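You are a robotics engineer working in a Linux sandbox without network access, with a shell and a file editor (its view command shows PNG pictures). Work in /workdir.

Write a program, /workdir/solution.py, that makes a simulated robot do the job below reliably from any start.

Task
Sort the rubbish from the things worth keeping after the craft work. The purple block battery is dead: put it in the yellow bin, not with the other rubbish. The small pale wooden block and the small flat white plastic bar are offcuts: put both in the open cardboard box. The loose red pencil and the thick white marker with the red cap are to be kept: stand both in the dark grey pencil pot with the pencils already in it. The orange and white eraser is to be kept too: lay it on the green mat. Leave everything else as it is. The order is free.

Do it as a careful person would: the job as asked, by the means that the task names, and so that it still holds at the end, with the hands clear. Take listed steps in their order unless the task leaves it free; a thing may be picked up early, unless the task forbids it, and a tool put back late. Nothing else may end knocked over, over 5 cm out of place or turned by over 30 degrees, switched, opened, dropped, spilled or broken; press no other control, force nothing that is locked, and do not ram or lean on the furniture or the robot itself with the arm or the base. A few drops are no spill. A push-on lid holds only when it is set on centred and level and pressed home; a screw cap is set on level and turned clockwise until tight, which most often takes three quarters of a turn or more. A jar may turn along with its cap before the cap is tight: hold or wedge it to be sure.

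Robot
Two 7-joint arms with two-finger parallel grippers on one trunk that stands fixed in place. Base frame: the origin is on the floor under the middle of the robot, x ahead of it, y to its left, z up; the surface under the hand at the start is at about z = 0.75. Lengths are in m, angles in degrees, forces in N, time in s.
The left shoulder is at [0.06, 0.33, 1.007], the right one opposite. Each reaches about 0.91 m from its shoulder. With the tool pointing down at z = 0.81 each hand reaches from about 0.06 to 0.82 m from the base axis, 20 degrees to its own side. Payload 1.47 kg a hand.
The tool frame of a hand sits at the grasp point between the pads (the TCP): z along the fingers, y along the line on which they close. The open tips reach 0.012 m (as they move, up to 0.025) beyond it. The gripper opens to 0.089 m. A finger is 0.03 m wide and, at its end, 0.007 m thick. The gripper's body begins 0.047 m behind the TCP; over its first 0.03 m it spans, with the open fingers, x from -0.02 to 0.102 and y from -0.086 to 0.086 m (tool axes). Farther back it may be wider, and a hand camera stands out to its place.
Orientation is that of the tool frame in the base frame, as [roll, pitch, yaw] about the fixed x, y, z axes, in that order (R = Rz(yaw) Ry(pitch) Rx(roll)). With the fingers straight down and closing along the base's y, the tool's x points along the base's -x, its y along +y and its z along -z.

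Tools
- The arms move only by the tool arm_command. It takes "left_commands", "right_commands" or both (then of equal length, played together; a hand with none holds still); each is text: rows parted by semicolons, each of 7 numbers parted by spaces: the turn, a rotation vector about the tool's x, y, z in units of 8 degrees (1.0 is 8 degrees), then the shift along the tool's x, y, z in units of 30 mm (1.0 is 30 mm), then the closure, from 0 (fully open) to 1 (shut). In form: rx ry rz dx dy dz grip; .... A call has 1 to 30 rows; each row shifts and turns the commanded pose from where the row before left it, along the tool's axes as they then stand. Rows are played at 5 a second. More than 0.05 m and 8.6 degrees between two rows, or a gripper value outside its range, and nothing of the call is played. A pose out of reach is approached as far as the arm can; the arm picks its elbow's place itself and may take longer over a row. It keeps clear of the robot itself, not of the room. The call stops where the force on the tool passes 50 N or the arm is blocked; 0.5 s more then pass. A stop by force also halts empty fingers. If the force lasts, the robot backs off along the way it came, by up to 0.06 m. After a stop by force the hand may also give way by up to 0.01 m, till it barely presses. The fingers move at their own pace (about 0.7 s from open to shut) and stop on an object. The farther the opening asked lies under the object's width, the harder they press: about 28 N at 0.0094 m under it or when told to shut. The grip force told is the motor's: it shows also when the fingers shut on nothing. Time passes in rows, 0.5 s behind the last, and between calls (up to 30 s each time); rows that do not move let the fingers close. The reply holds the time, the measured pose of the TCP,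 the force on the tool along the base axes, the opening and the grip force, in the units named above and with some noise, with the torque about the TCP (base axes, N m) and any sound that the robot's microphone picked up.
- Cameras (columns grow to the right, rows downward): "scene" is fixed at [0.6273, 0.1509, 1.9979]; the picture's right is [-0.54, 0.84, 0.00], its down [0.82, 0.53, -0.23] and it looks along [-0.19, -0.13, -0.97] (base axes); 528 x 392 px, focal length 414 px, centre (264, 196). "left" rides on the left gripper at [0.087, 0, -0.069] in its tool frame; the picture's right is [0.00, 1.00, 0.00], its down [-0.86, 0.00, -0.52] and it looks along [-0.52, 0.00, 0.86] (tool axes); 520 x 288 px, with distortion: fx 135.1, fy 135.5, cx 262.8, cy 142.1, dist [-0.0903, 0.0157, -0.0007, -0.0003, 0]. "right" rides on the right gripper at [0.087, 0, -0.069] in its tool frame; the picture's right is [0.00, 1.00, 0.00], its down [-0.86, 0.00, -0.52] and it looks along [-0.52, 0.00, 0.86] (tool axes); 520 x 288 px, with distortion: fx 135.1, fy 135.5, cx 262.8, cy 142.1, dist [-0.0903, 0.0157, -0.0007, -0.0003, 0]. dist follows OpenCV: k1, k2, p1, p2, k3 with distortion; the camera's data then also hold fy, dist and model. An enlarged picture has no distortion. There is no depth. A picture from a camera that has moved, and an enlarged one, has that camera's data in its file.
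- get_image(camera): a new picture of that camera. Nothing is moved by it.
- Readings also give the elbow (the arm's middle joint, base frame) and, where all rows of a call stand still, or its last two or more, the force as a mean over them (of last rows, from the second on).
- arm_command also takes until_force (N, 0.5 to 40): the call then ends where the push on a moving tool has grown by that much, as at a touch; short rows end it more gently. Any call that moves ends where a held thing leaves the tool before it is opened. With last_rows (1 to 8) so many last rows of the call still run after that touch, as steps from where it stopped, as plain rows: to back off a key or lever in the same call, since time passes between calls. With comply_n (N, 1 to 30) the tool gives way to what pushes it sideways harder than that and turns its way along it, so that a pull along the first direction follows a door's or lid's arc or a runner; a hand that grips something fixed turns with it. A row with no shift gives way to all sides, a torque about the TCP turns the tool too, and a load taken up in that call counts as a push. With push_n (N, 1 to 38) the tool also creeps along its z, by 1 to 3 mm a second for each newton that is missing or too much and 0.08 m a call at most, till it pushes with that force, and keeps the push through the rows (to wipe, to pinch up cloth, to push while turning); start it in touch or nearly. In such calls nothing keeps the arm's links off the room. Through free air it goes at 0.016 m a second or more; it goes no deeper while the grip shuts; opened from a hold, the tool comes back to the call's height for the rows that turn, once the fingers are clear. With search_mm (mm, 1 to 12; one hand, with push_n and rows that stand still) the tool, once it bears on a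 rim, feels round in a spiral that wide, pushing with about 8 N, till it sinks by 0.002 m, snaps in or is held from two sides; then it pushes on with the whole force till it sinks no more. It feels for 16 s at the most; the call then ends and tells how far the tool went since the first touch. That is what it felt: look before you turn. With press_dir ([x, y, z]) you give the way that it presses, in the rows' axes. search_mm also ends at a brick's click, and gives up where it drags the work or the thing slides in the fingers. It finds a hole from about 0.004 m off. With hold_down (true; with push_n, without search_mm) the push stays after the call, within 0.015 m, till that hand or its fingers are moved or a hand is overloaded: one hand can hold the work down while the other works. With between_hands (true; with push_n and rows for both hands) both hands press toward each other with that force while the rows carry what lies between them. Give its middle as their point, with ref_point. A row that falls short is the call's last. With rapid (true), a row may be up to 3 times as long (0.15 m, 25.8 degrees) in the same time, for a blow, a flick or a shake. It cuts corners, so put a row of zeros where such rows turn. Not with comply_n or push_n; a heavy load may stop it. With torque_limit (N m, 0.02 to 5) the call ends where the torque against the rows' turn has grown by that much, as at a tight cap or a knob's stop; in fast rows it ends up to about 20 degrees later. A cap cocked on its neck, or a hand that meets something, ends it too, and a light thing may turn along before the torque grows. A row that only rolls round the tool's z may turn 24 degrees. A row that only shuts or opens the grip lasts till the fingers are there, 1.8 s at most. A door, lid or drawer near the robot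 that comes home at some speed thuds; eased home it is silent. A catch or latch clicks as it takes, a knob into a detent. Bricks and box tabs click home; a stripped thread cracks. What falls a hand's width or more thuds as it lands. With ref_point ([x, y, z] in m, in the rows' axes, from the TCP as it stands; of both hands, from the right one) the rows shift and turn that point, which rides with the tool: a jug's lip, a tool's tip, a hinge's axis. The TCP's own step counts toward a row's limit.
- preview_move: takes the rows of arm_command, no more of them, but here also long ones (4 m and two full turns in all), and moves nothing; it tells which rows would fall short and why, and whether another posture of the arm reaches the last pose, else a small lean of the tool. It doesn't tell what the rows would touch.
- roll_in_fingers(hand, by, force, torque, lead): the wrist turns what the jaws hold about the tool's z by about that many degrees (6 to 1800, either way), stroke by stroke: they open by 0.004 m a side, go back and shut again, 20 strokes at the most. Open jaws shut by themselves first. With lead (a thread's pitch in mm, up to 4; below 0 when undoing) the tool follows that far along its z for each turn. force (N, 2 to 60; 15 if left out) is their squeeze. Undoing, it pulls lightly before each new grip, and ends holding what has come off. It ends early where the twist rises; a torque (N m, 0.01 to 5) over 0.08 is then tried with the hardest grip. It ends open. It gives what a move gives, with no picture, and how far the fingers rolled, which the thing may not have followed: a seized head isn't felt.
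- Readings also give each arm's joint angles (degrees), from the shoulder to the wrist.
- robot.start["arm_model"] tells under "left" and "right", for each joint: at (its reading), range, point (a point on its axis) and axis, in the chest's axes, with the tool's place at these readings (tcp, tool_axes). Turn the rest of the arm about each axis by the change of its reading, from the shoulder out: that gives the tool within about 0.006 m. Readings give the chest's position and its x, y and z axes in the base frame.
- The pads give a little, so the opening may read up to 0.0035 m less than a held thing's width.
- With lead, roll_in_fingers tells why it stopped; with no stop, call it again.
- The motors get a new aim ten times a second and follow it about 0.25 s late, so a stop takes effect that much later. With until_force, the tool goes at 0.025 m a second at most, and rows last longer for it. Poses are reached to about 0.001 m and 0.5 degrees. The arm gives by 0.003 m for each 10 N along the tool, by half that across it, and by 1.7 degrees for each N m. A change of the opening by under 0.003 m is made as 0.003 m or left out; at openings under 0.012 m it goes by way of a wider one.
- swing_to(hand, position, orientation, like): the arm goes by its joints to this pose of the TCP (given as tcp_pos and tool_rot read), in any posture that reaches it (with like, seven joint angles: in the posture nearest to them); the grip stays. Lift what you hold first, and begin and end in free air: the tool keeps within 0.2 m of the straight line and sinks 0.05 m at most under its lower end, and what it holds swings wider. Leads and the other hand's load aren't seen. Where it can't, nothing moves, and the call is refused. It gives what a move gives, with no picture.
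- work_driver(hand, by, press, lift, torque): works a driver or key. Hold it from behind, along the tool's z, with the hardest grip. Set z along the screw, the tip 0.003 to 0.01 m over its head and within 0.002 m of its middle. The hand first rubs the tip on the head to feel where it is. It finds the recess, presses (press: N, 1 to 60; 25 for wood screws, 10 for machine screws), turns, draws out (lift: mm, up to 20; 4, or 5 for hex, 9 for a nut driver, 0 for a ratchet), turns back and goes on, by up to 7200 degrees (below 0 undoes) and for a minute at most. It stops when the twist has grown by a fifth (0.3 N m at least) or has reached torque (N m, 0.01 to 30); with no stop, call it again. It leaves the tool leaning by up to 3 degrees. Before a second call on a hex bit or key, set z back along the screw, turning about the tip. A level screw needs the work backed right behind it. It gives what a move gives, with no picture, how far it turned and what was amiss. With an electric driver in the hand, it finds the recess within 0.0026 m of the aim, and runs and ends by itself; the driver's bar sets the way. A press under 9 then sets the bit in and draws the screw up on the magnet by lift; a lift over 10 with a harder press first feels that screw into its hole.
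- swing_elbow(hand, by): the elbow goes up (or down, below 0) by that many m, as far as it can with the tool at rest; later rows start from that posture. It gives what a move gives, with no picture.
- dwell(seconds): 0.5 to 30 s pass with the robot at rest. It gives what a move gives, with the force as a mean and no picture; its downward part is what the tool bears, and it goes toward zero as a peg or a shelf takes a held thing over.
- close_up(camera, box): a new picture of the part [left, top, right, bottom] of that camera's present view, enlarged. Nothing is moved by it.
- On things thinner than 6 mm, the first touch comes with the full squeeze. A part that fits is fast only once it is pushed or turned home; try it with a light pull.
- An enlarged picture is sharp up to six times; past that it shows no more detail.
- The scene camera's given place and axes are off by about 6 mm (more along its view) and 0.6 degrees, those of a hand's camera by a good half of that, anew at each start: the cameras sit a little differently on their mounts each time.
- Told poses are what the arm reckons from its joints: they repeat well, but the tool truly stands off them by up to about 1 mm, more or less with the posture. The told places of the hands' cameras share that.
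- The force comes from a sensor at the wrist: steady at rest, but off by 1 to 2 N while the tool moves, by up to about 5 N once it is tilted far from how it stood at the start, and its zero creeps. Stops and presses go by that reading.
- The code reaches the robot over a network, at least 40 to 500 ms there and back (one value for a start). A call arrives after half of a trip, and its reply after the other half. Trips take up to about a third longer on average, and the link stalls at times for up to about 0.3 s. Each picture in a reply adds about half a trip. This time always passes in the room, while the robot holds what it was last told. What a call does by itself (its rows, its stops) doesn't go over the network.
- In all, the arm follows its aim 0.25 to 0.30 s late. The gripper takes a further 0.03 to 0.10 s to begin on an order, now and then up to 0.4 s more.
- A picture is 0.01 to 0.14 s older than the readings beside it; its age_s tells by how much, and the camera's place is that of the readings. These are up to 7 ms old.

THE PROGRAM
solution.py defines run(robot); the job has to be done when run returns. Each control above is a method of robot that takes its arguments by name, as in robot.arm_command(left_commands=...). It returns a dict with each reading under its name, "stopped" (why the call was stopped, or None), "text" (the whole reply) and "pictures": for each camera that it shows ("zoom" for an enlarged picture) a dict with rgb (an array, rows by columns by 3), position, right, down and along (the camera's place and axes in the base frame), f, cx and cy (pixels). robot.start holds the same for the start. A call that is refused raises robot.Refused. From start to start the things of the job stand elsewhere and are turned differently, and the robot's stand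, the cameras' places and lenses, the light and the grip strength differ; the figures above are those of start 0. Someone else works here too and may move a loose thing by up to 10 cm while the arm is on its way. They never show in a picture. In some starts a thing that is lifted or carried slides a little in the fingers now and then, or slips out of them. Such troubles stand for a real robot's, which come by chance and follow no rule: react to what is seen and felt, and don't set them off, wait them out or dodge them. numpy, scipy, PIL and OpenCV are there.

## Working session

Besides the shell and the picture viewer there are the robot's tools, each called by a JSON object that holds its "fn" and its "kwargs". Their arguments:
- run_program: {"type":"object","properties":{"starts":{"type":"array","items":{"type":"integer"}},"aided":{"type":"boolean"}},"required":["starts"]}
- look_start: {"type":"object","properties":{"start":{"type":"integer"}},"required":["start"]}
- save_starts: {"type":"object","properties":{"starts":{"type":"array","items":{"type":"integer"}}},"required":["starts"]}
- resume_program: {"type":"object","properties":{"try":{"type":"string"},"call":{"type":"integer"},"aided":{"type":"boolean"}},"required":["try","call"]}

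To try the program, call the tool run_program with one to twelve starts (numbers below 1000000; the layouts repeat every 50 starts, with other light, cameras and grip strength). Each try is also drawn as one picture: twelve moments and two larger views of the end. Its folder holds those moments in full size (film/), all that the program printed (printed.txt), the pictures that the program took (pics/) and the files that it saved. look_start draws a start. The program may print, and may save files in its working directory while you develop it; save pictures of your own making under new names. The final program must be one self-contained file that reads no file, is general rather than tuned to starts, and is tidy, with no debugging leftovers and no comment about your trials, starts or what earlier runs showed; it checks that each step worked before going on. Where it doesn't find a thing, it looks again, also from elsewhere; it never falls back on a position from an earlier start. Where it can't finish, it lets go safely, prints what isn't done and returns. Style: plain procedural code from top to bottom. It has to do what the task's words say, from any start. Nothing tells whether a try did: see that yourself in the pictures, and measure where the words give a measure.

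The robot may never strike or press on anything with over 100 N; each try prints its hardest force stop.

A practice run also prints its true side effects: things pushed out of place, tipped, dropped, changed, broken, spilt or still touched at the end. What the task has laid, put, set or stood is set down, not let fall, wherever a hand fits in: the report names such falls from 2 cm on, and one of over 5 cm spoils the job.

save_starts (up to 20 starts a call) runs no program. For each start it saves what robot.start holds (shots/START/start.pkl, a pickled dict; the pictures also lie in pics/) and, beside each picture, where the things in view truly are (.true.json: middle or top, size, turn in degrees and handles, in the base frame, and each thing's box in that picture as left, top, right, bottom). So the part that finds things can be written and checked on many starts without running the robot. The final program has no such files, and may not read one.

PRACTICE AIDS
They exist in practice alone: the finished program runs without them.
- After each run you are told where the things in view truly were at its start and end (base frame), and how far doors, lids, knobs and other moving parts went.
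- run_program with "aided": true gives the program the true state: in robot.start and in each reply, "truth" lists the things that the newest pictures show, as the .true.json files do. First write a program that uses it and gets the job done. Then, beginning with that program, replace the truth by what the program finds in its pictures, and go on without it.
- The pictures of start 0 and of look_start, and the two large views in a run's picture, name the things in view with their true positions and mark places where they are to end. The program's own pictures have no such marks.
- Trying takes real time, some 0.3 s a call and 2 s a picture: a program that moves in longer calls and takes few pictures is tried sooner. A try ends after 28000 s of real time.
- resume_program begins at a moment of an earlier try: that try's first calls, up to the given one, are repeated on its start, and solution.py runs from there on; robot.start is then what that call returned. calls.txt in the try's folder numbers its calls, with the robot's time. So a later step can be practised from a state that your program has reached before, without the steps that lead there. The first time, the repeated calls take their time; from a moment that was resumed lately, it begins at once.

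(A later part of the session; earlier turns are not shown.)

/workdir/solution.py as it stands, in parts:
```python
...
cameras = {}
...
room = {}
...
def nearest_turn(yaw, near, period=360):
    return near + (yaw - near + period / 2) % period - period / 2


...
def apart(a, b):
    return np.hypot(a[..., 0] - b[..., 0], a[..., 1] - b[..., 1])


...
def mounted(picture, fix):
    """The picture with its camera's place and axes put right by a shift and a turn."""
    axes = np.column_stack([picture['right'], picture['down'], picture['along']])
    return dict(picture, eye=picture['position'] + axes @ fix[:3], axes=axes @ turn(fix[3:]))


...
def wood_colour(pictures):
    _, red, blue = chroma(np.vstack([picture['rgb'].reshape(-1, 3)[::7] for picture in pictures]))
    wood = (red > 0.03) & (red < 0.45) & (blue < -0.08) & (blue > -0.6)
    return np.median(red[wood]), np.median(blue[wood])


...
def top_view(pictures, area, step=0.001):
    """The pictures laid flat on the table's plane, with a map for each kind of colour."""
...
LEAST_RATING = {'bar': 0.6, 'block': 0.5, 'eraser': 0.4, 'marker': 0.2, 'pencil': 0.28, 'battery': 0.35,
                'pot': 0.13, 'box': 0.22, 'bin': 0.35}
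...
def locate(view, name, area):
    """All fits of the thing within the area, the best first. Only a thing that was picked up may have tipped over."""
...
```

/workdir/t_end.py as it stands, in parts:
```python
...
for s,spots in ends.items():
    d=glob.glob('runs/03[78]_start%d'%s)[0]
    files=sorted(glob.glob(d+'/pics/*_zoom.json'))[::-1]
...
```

View /workdir/end_a.png

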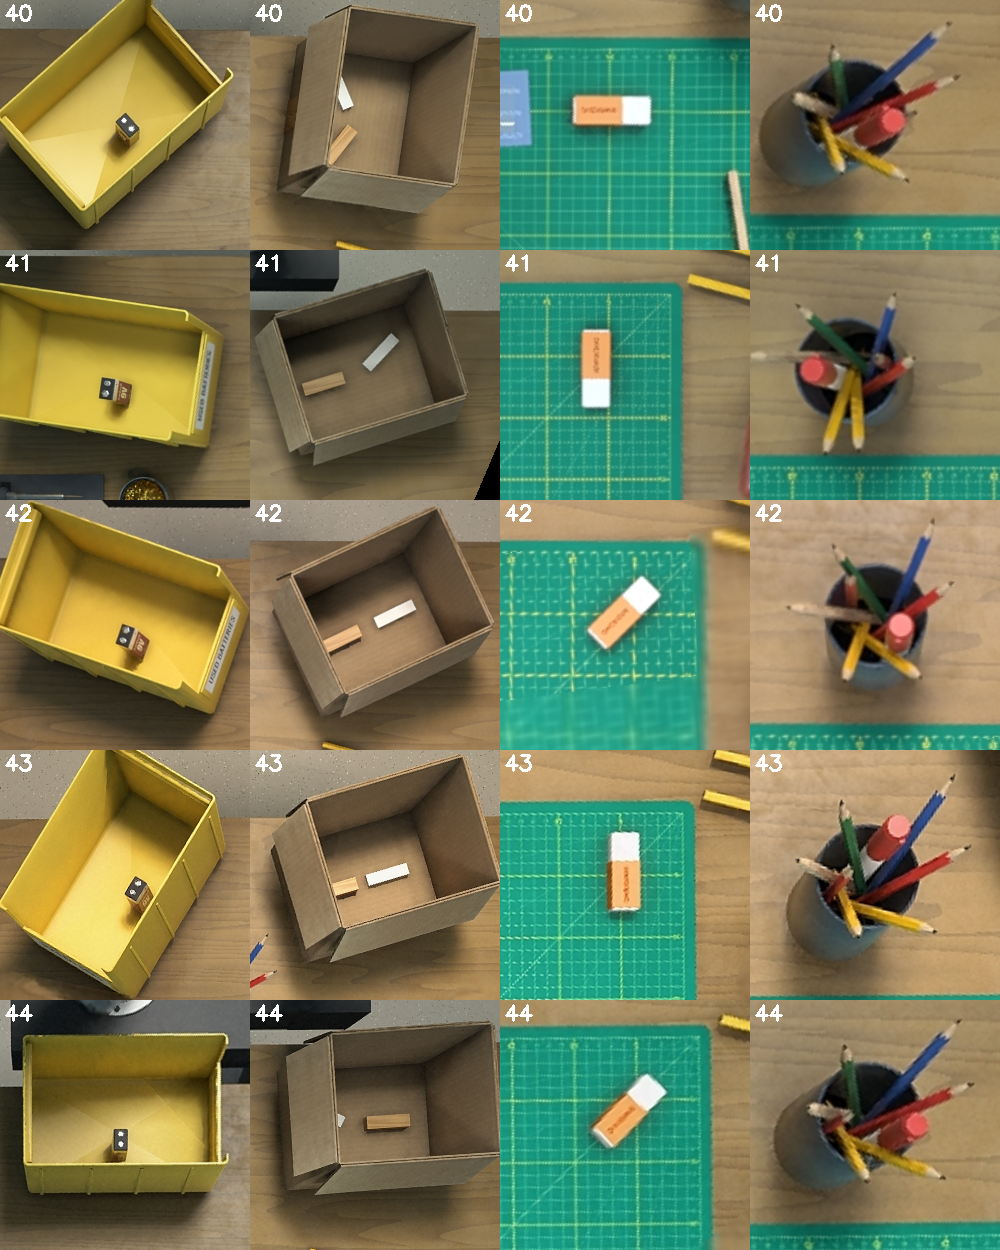

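View /workdir/end_b.png

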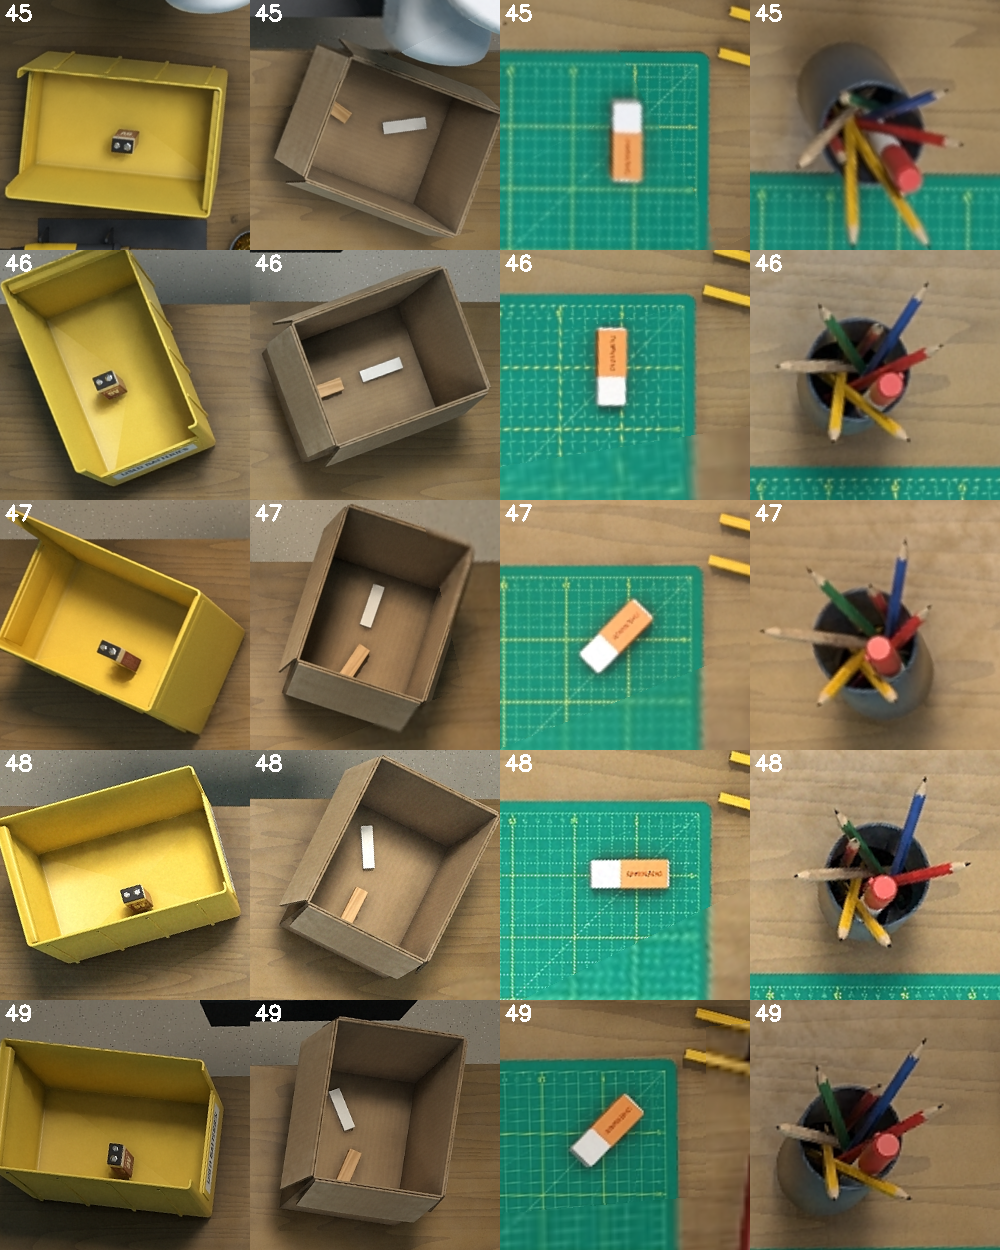

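```bash
cd /workdir; cat > t_sv.py <<'E'
import glob, json, sys, os, numpy as np, cv2
from multiprocessing import Pool
import solution as S
def load(f):
    j=json.load(open(f)); j={k:(np.array(v) if isinstance(v,list) else v) for k,v in j.items()}
    j['rgb']=cv2.imread(f[:-5]+'.png')[...,::-1].copy(); j['camera']='scene'
    return S.mounted(j,np.zeros(6))
def one(d):
    cv2.setNumThreads(1)
    files=sorted(glob.glob(d+'/pics/*_zoom.json'),key=lambda f:int(os.path.basename(f).split('_')[0]))
    groups=[];prev=-9
    for f in files:
        n=int(os.path.basename(f).split('_')[0])
        if json.load(open(f))['position'][2]>1.5:
            if n!=prev+1: groups.append([])
            groups[-1].append(f); prev=n
    groups=[g for g in groups if len(g)>=4]
    out=['== '+d]; last={}
    for g in groups:
        pics=sorted([load(f) for f in g][::-1],key=lambda p:-p['f'])
        S.cameras['scene']=dict(fix=np.zeros(6),wood=S.wood_colour(pics))
        S.room.update(edge=0.2,origins={n:0 for n in S.HOME})
        v=S.top_view(pics,(0.14,0.82,-0.62,0.58))
        line=[]
        for n in S.HOME:
            fs=S.locate(v,n,(0.18,0.78,-0.6,0.55))
            now=fs[0]['place'] if fs and fs[0]['rating']>S.LEAST_RATING[n] else None
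            old=last.get(n,'new')
            if isinstance(old,str) or (now is None)!=(old is None) or (now is not None and (S.apart(now,old)>0.008 or abs(S.nearest_turn(now[2]-old[2],0,180))>15)):
                line.append('%s %s'%(n,'-' if now is None else '%.2f,%.2f,%.0f'%tuple(now)))
            last[n]=now
        out.append('  %s: %s'%(os.path.basename(g[0])[:3],'; '.join(line) or 'no change'))
    return '\n'.join(out)
if __name__=='__main__':
    with Pool(3) as p:
        for r in p.imap(one,sorted(glob.glob(sys.argv[1]))): print(r,flush=True)
E
nproc; timeout 560 python t_sv.py 'runs/03[78]_*'
```

```text
2
== runs/037_start40
  048: battery 0.27,0.00,70; bar 0.64,0.19,89; block 0.37,-0.29,95; eraser 0.30,-0.27,111; marker 0.47,-0.16,13; pencil 0.30,-0.16,195
  053: no change
  098: battery -
  136: bar 0.74,0.44,178
  165: bar 0.73,0.44,-2; block 0.28,0.49,171
  190: bar 0.74,0.44,178; eraser 0.64,-0.07,90
  215: marker 0.35,-0.00,314
  247: no change
  305: marker -
  330: pencil 0.37,-0.04,195
  369: bar 0.73,0.44,-2; pencil -
== runs/037_start41
  049: battery 0.35,-0.01,91; bar 0.59,0.23,90; block 0.23,-0.00,49; eraser 0.25,-0.08,8; marker 0.43,-0.11,338; pencil 0.36,0.16,350
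  056: no change
  106: battery -
  145: bar 0.27,0.50,136
  175: block 0.32,0.41,106
  204: eraser 0.61,0.26,-0
  231: marker 0.32,-0.02,74
  272: marker -
  301: pencil 0.32,-0.02,195
  355: pencil -
== runs/037_start42
  049: battery 0.48,-0.05,173; bar 0.64,0.30,89; block 0.29,0.03,95; eraser 0.35,-0.10,141; marker 0.53,-0.05,269; pencil 0.35,0.21,134
  056: no change
  102: battery -
  141: bar 0.36,0.51,115
  175: block 0.40,0.44,115
  201: eraser 0.43,-0.12,142
  228: eraser 0.64,0.33,135
  255: marker 0.37,0.00,194
  298: marker -
  324: pencil 0.36,0.04,180
  364: pencil -
  373: no change
== runs/037_start43
  053: battery 0.54,-0.05,24; bar 0.70,0.20,90; block 0.35,-0.18,-0; eraser 0.35,-0.13,204; marker 0.52,-0.26,88; pencil 0.37,0.05,198
  103: battery -
  136: bar 0.39,0.30,105
  170: block 0.32,-0.08,90
  201: block 0.36,0.44,16; eraser 0.70,0.24,180
  244: block 0.35,0.44,16; marker -
  285: block 0.36,0.44,16; pencil -
== runs/037_start44
  052: battery 0.44,-0.29,40; bar 0.59,0.25,90; block 0.25,-0.14,133; eraser 0.34,-0.06,127; marker 0.49,-0.12,114; pencil 0.33,0.11,4
  061: no change
  106: battery -
  145: bar 0.68,0.51,-1
  174: block 0.31,0.47,92
  204: eraser 0.60,0.28,135
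  233: marker 0.37,-0.06,105
  273: marker -
  299: no change
  326: pencil 0.32,-0.00,300
  371: pencil -
== runs/038_start45
  048: battery 0.26,-0.02,105; bar 0.61,0.25,88; block 0.43,-0.26,51; eraser 0.27,-0.12,169; marker 0.44,-0.08,119; pencil 0.31,0.09,269
  055: no change
  105: battery -
  145: bar 0.32,0.40,97
  175: block 0.78,-0.59,64
  204: eraser 0.62,0.28,179
  244: marker -
  291: pencil -
== runs/038_start46
  051: battery 0.31,-0.21,188; bar 0.64,0.24,89; block 0.29,0.06,-12; eraser 0.34,-0.14,337; marker 0.45,-0.19,295; pencil 0.41,-0.02,105
  058: no change
  105: battery -
  134: bar 0.28,0.04,81
  181: bar 0.36,0.48,109
  214: block -
  239: eraser 0.64,0.27,-1
  264: block 0.68,-0.23,5; marker 0.41,-0.19,112
  306: block -; marker -
  348: block 0.72,0.08,7; pencil -
== runs/038_start47
  052: battery 0.43,-0.10,97; bar 0.66,0.29,90; block 0.29,-0.08,153; eraser 0.36,-0.16,256; marker 0.57,-0.11,292; pencil 0.36,0.21,347
  101: battery -
  139: bar 0.18,0.10,91
  170: bar 0.18,0.09,90; block 0.76,-0.15,178
  200: bar 0.18,0.10,91; eraser 0.66,0.32,315
  227: marker 0.39,-0.04,194
  258: marker 0.40,-0.04,184
  311: bar 0.18,0.09,90; block 0.74,-0.15,-2; marker -
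  336: bar 0.18,0.12,93; pencil 0.49,0.32,225
  363: bar 0.18,0.10,90; block 0.73,-0.18,2; pencil 0.50,0.30,207
  411: bar 0.18,0.09,90; block 0.74,-0.15,-2; pencil -
== runs/038_start48
  048: battery 0.56,-0.39,77; bar 0.70,0.20,89; block 0.39,-0.12,192; eraser 0.34,0.02,256; marker 0.51,-0.06,72; pencil 0.38,0.14,168
  055: no change
  112: battery -
  153: bar 0.38,0.40,2
  189: block 0.32,0.55,63
  215: block 0.47,0.38,-27; eraser 0.70,0.24,270
  241: marker 0.41,-0.01,104
  266: marker 0.38,0.10,258
  322: marker -
  348: pencil 0.41,0.13,180
  396: pencil -
```

```bash
cd /workdir; cat > t_mo.py <<'E'
import glob, json, os, numpy as np, cv2
rows=[]
for s,a,b in ((40,216,247),(42,176,201),(44,274,299),(46,106,134),(47,228,258),(47,337,363),(48,242,266)):
    d=glob.glob('runs/03[78]_start%d'%s)[0]
    row=[]
    for f in sorted(glob.glob(d+'/pics/*_zoom.json')):
        n=int(os.path.basename(f).split('_')[0]); j=json.load(open(f))
        if a<=n<=b and j['position'][2]<1.5:
            im=cv2.imread(f[:-5]+'.png'); k=170/max(im.shape[:2]); im=cv2.resize(im,None,fx=k,fy=k)
            t=np.zeros((170,170,3),np.uint8); t[:im.shape[0],:im.shape[1]]=im
            cv2.putText(t,'%d/%d'%(s,n),(2,14),0,0.5,(255,255,255),1); row.append(t)
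            print(s,n,np.round(j['position'],2))
    row=(row+[np.zeros((170,170,3),np.uint8)]*7)[:7]
    rows.append(np.hstack(row))
    names=sorted(os.listdir(d+'/pics'))
    print(s,a,b,'pics:',[n for n in names if n.endswith('png') and a<=int(n.split('_')[0])<=b and 'zoom' not in n][:40])
cv2.imwrite('mo.png',np.vstack(rows))
E
python t_mo.py
```

```text
40 224 [ 0.42 -0.05  0.96]
40 232 [0.48 0.15 1.06]
40 233 [0.48 0.15 1.06]
40 216 247 pics: []
42 185 [ 0.43 -0.15  0.92]
42 176 201 pics: []
44 285 [0.25 0.11 0.92]
44 274 299 pics: []
46 115 [0.65 0.15 0.92]
46 106 134 pics: []
47 240 [ 0.31 -0.05  0.96]
47 243 [ 0.31 -0.05  0.96]
47 228 258 pics: []
47 347 [0.43 0.28 0.96]
47 337 363 pics: []
48 252 [0.39 0.06 0.96]
48 242 266 pics: []
```

View /workdir/mo.png

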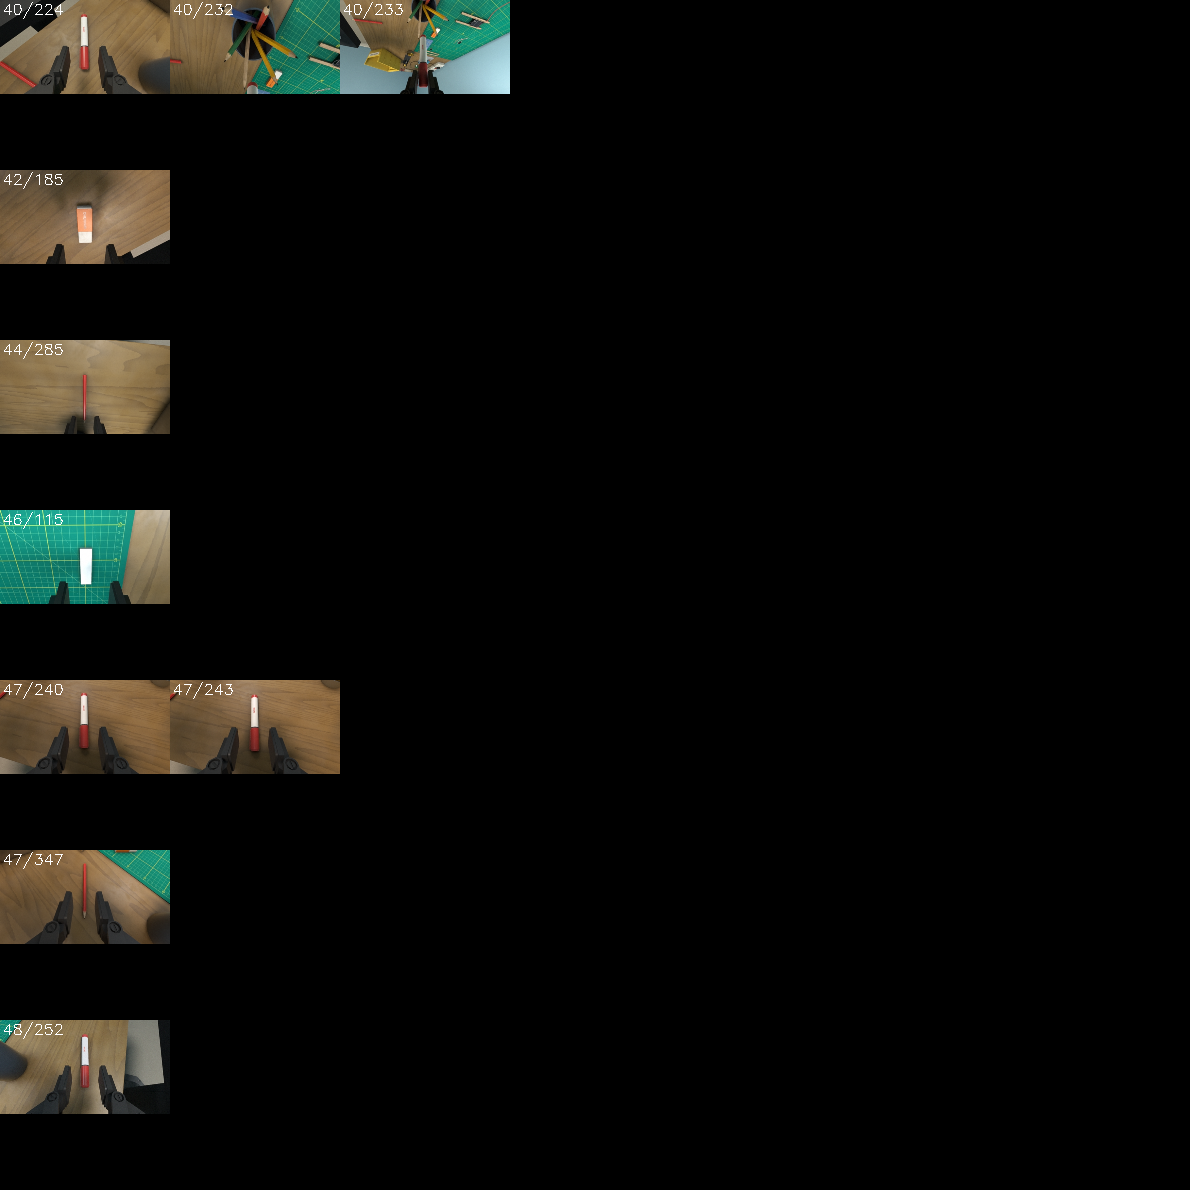

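```bash
cd /workdir; for d in runs/03[678]_*; do cmp solution.py $d/solution.py || echo differs $d; done; echo compared; grep -nE "open\(|imread|imwrite|pickle|truth|LOG|SAVE|np\.load" solution.py; grep -n "print(" solution.py; grep -n "^import\|^from" solution.py
```

```text
compared
1668:        print('Broke off %s: %s' % (step.__name__, error))
1692:        print('Not done: the %s is not %s the %s.' % (name, 'on' if HOME[name] == 'mat' else 'in', HOME[name]))
6:from itertools import product
8:import cv2
9:import numpy as np
10:from scipy.optimize import least_squares, minimize
11:from scipy.spatial.transform import Rotation
```

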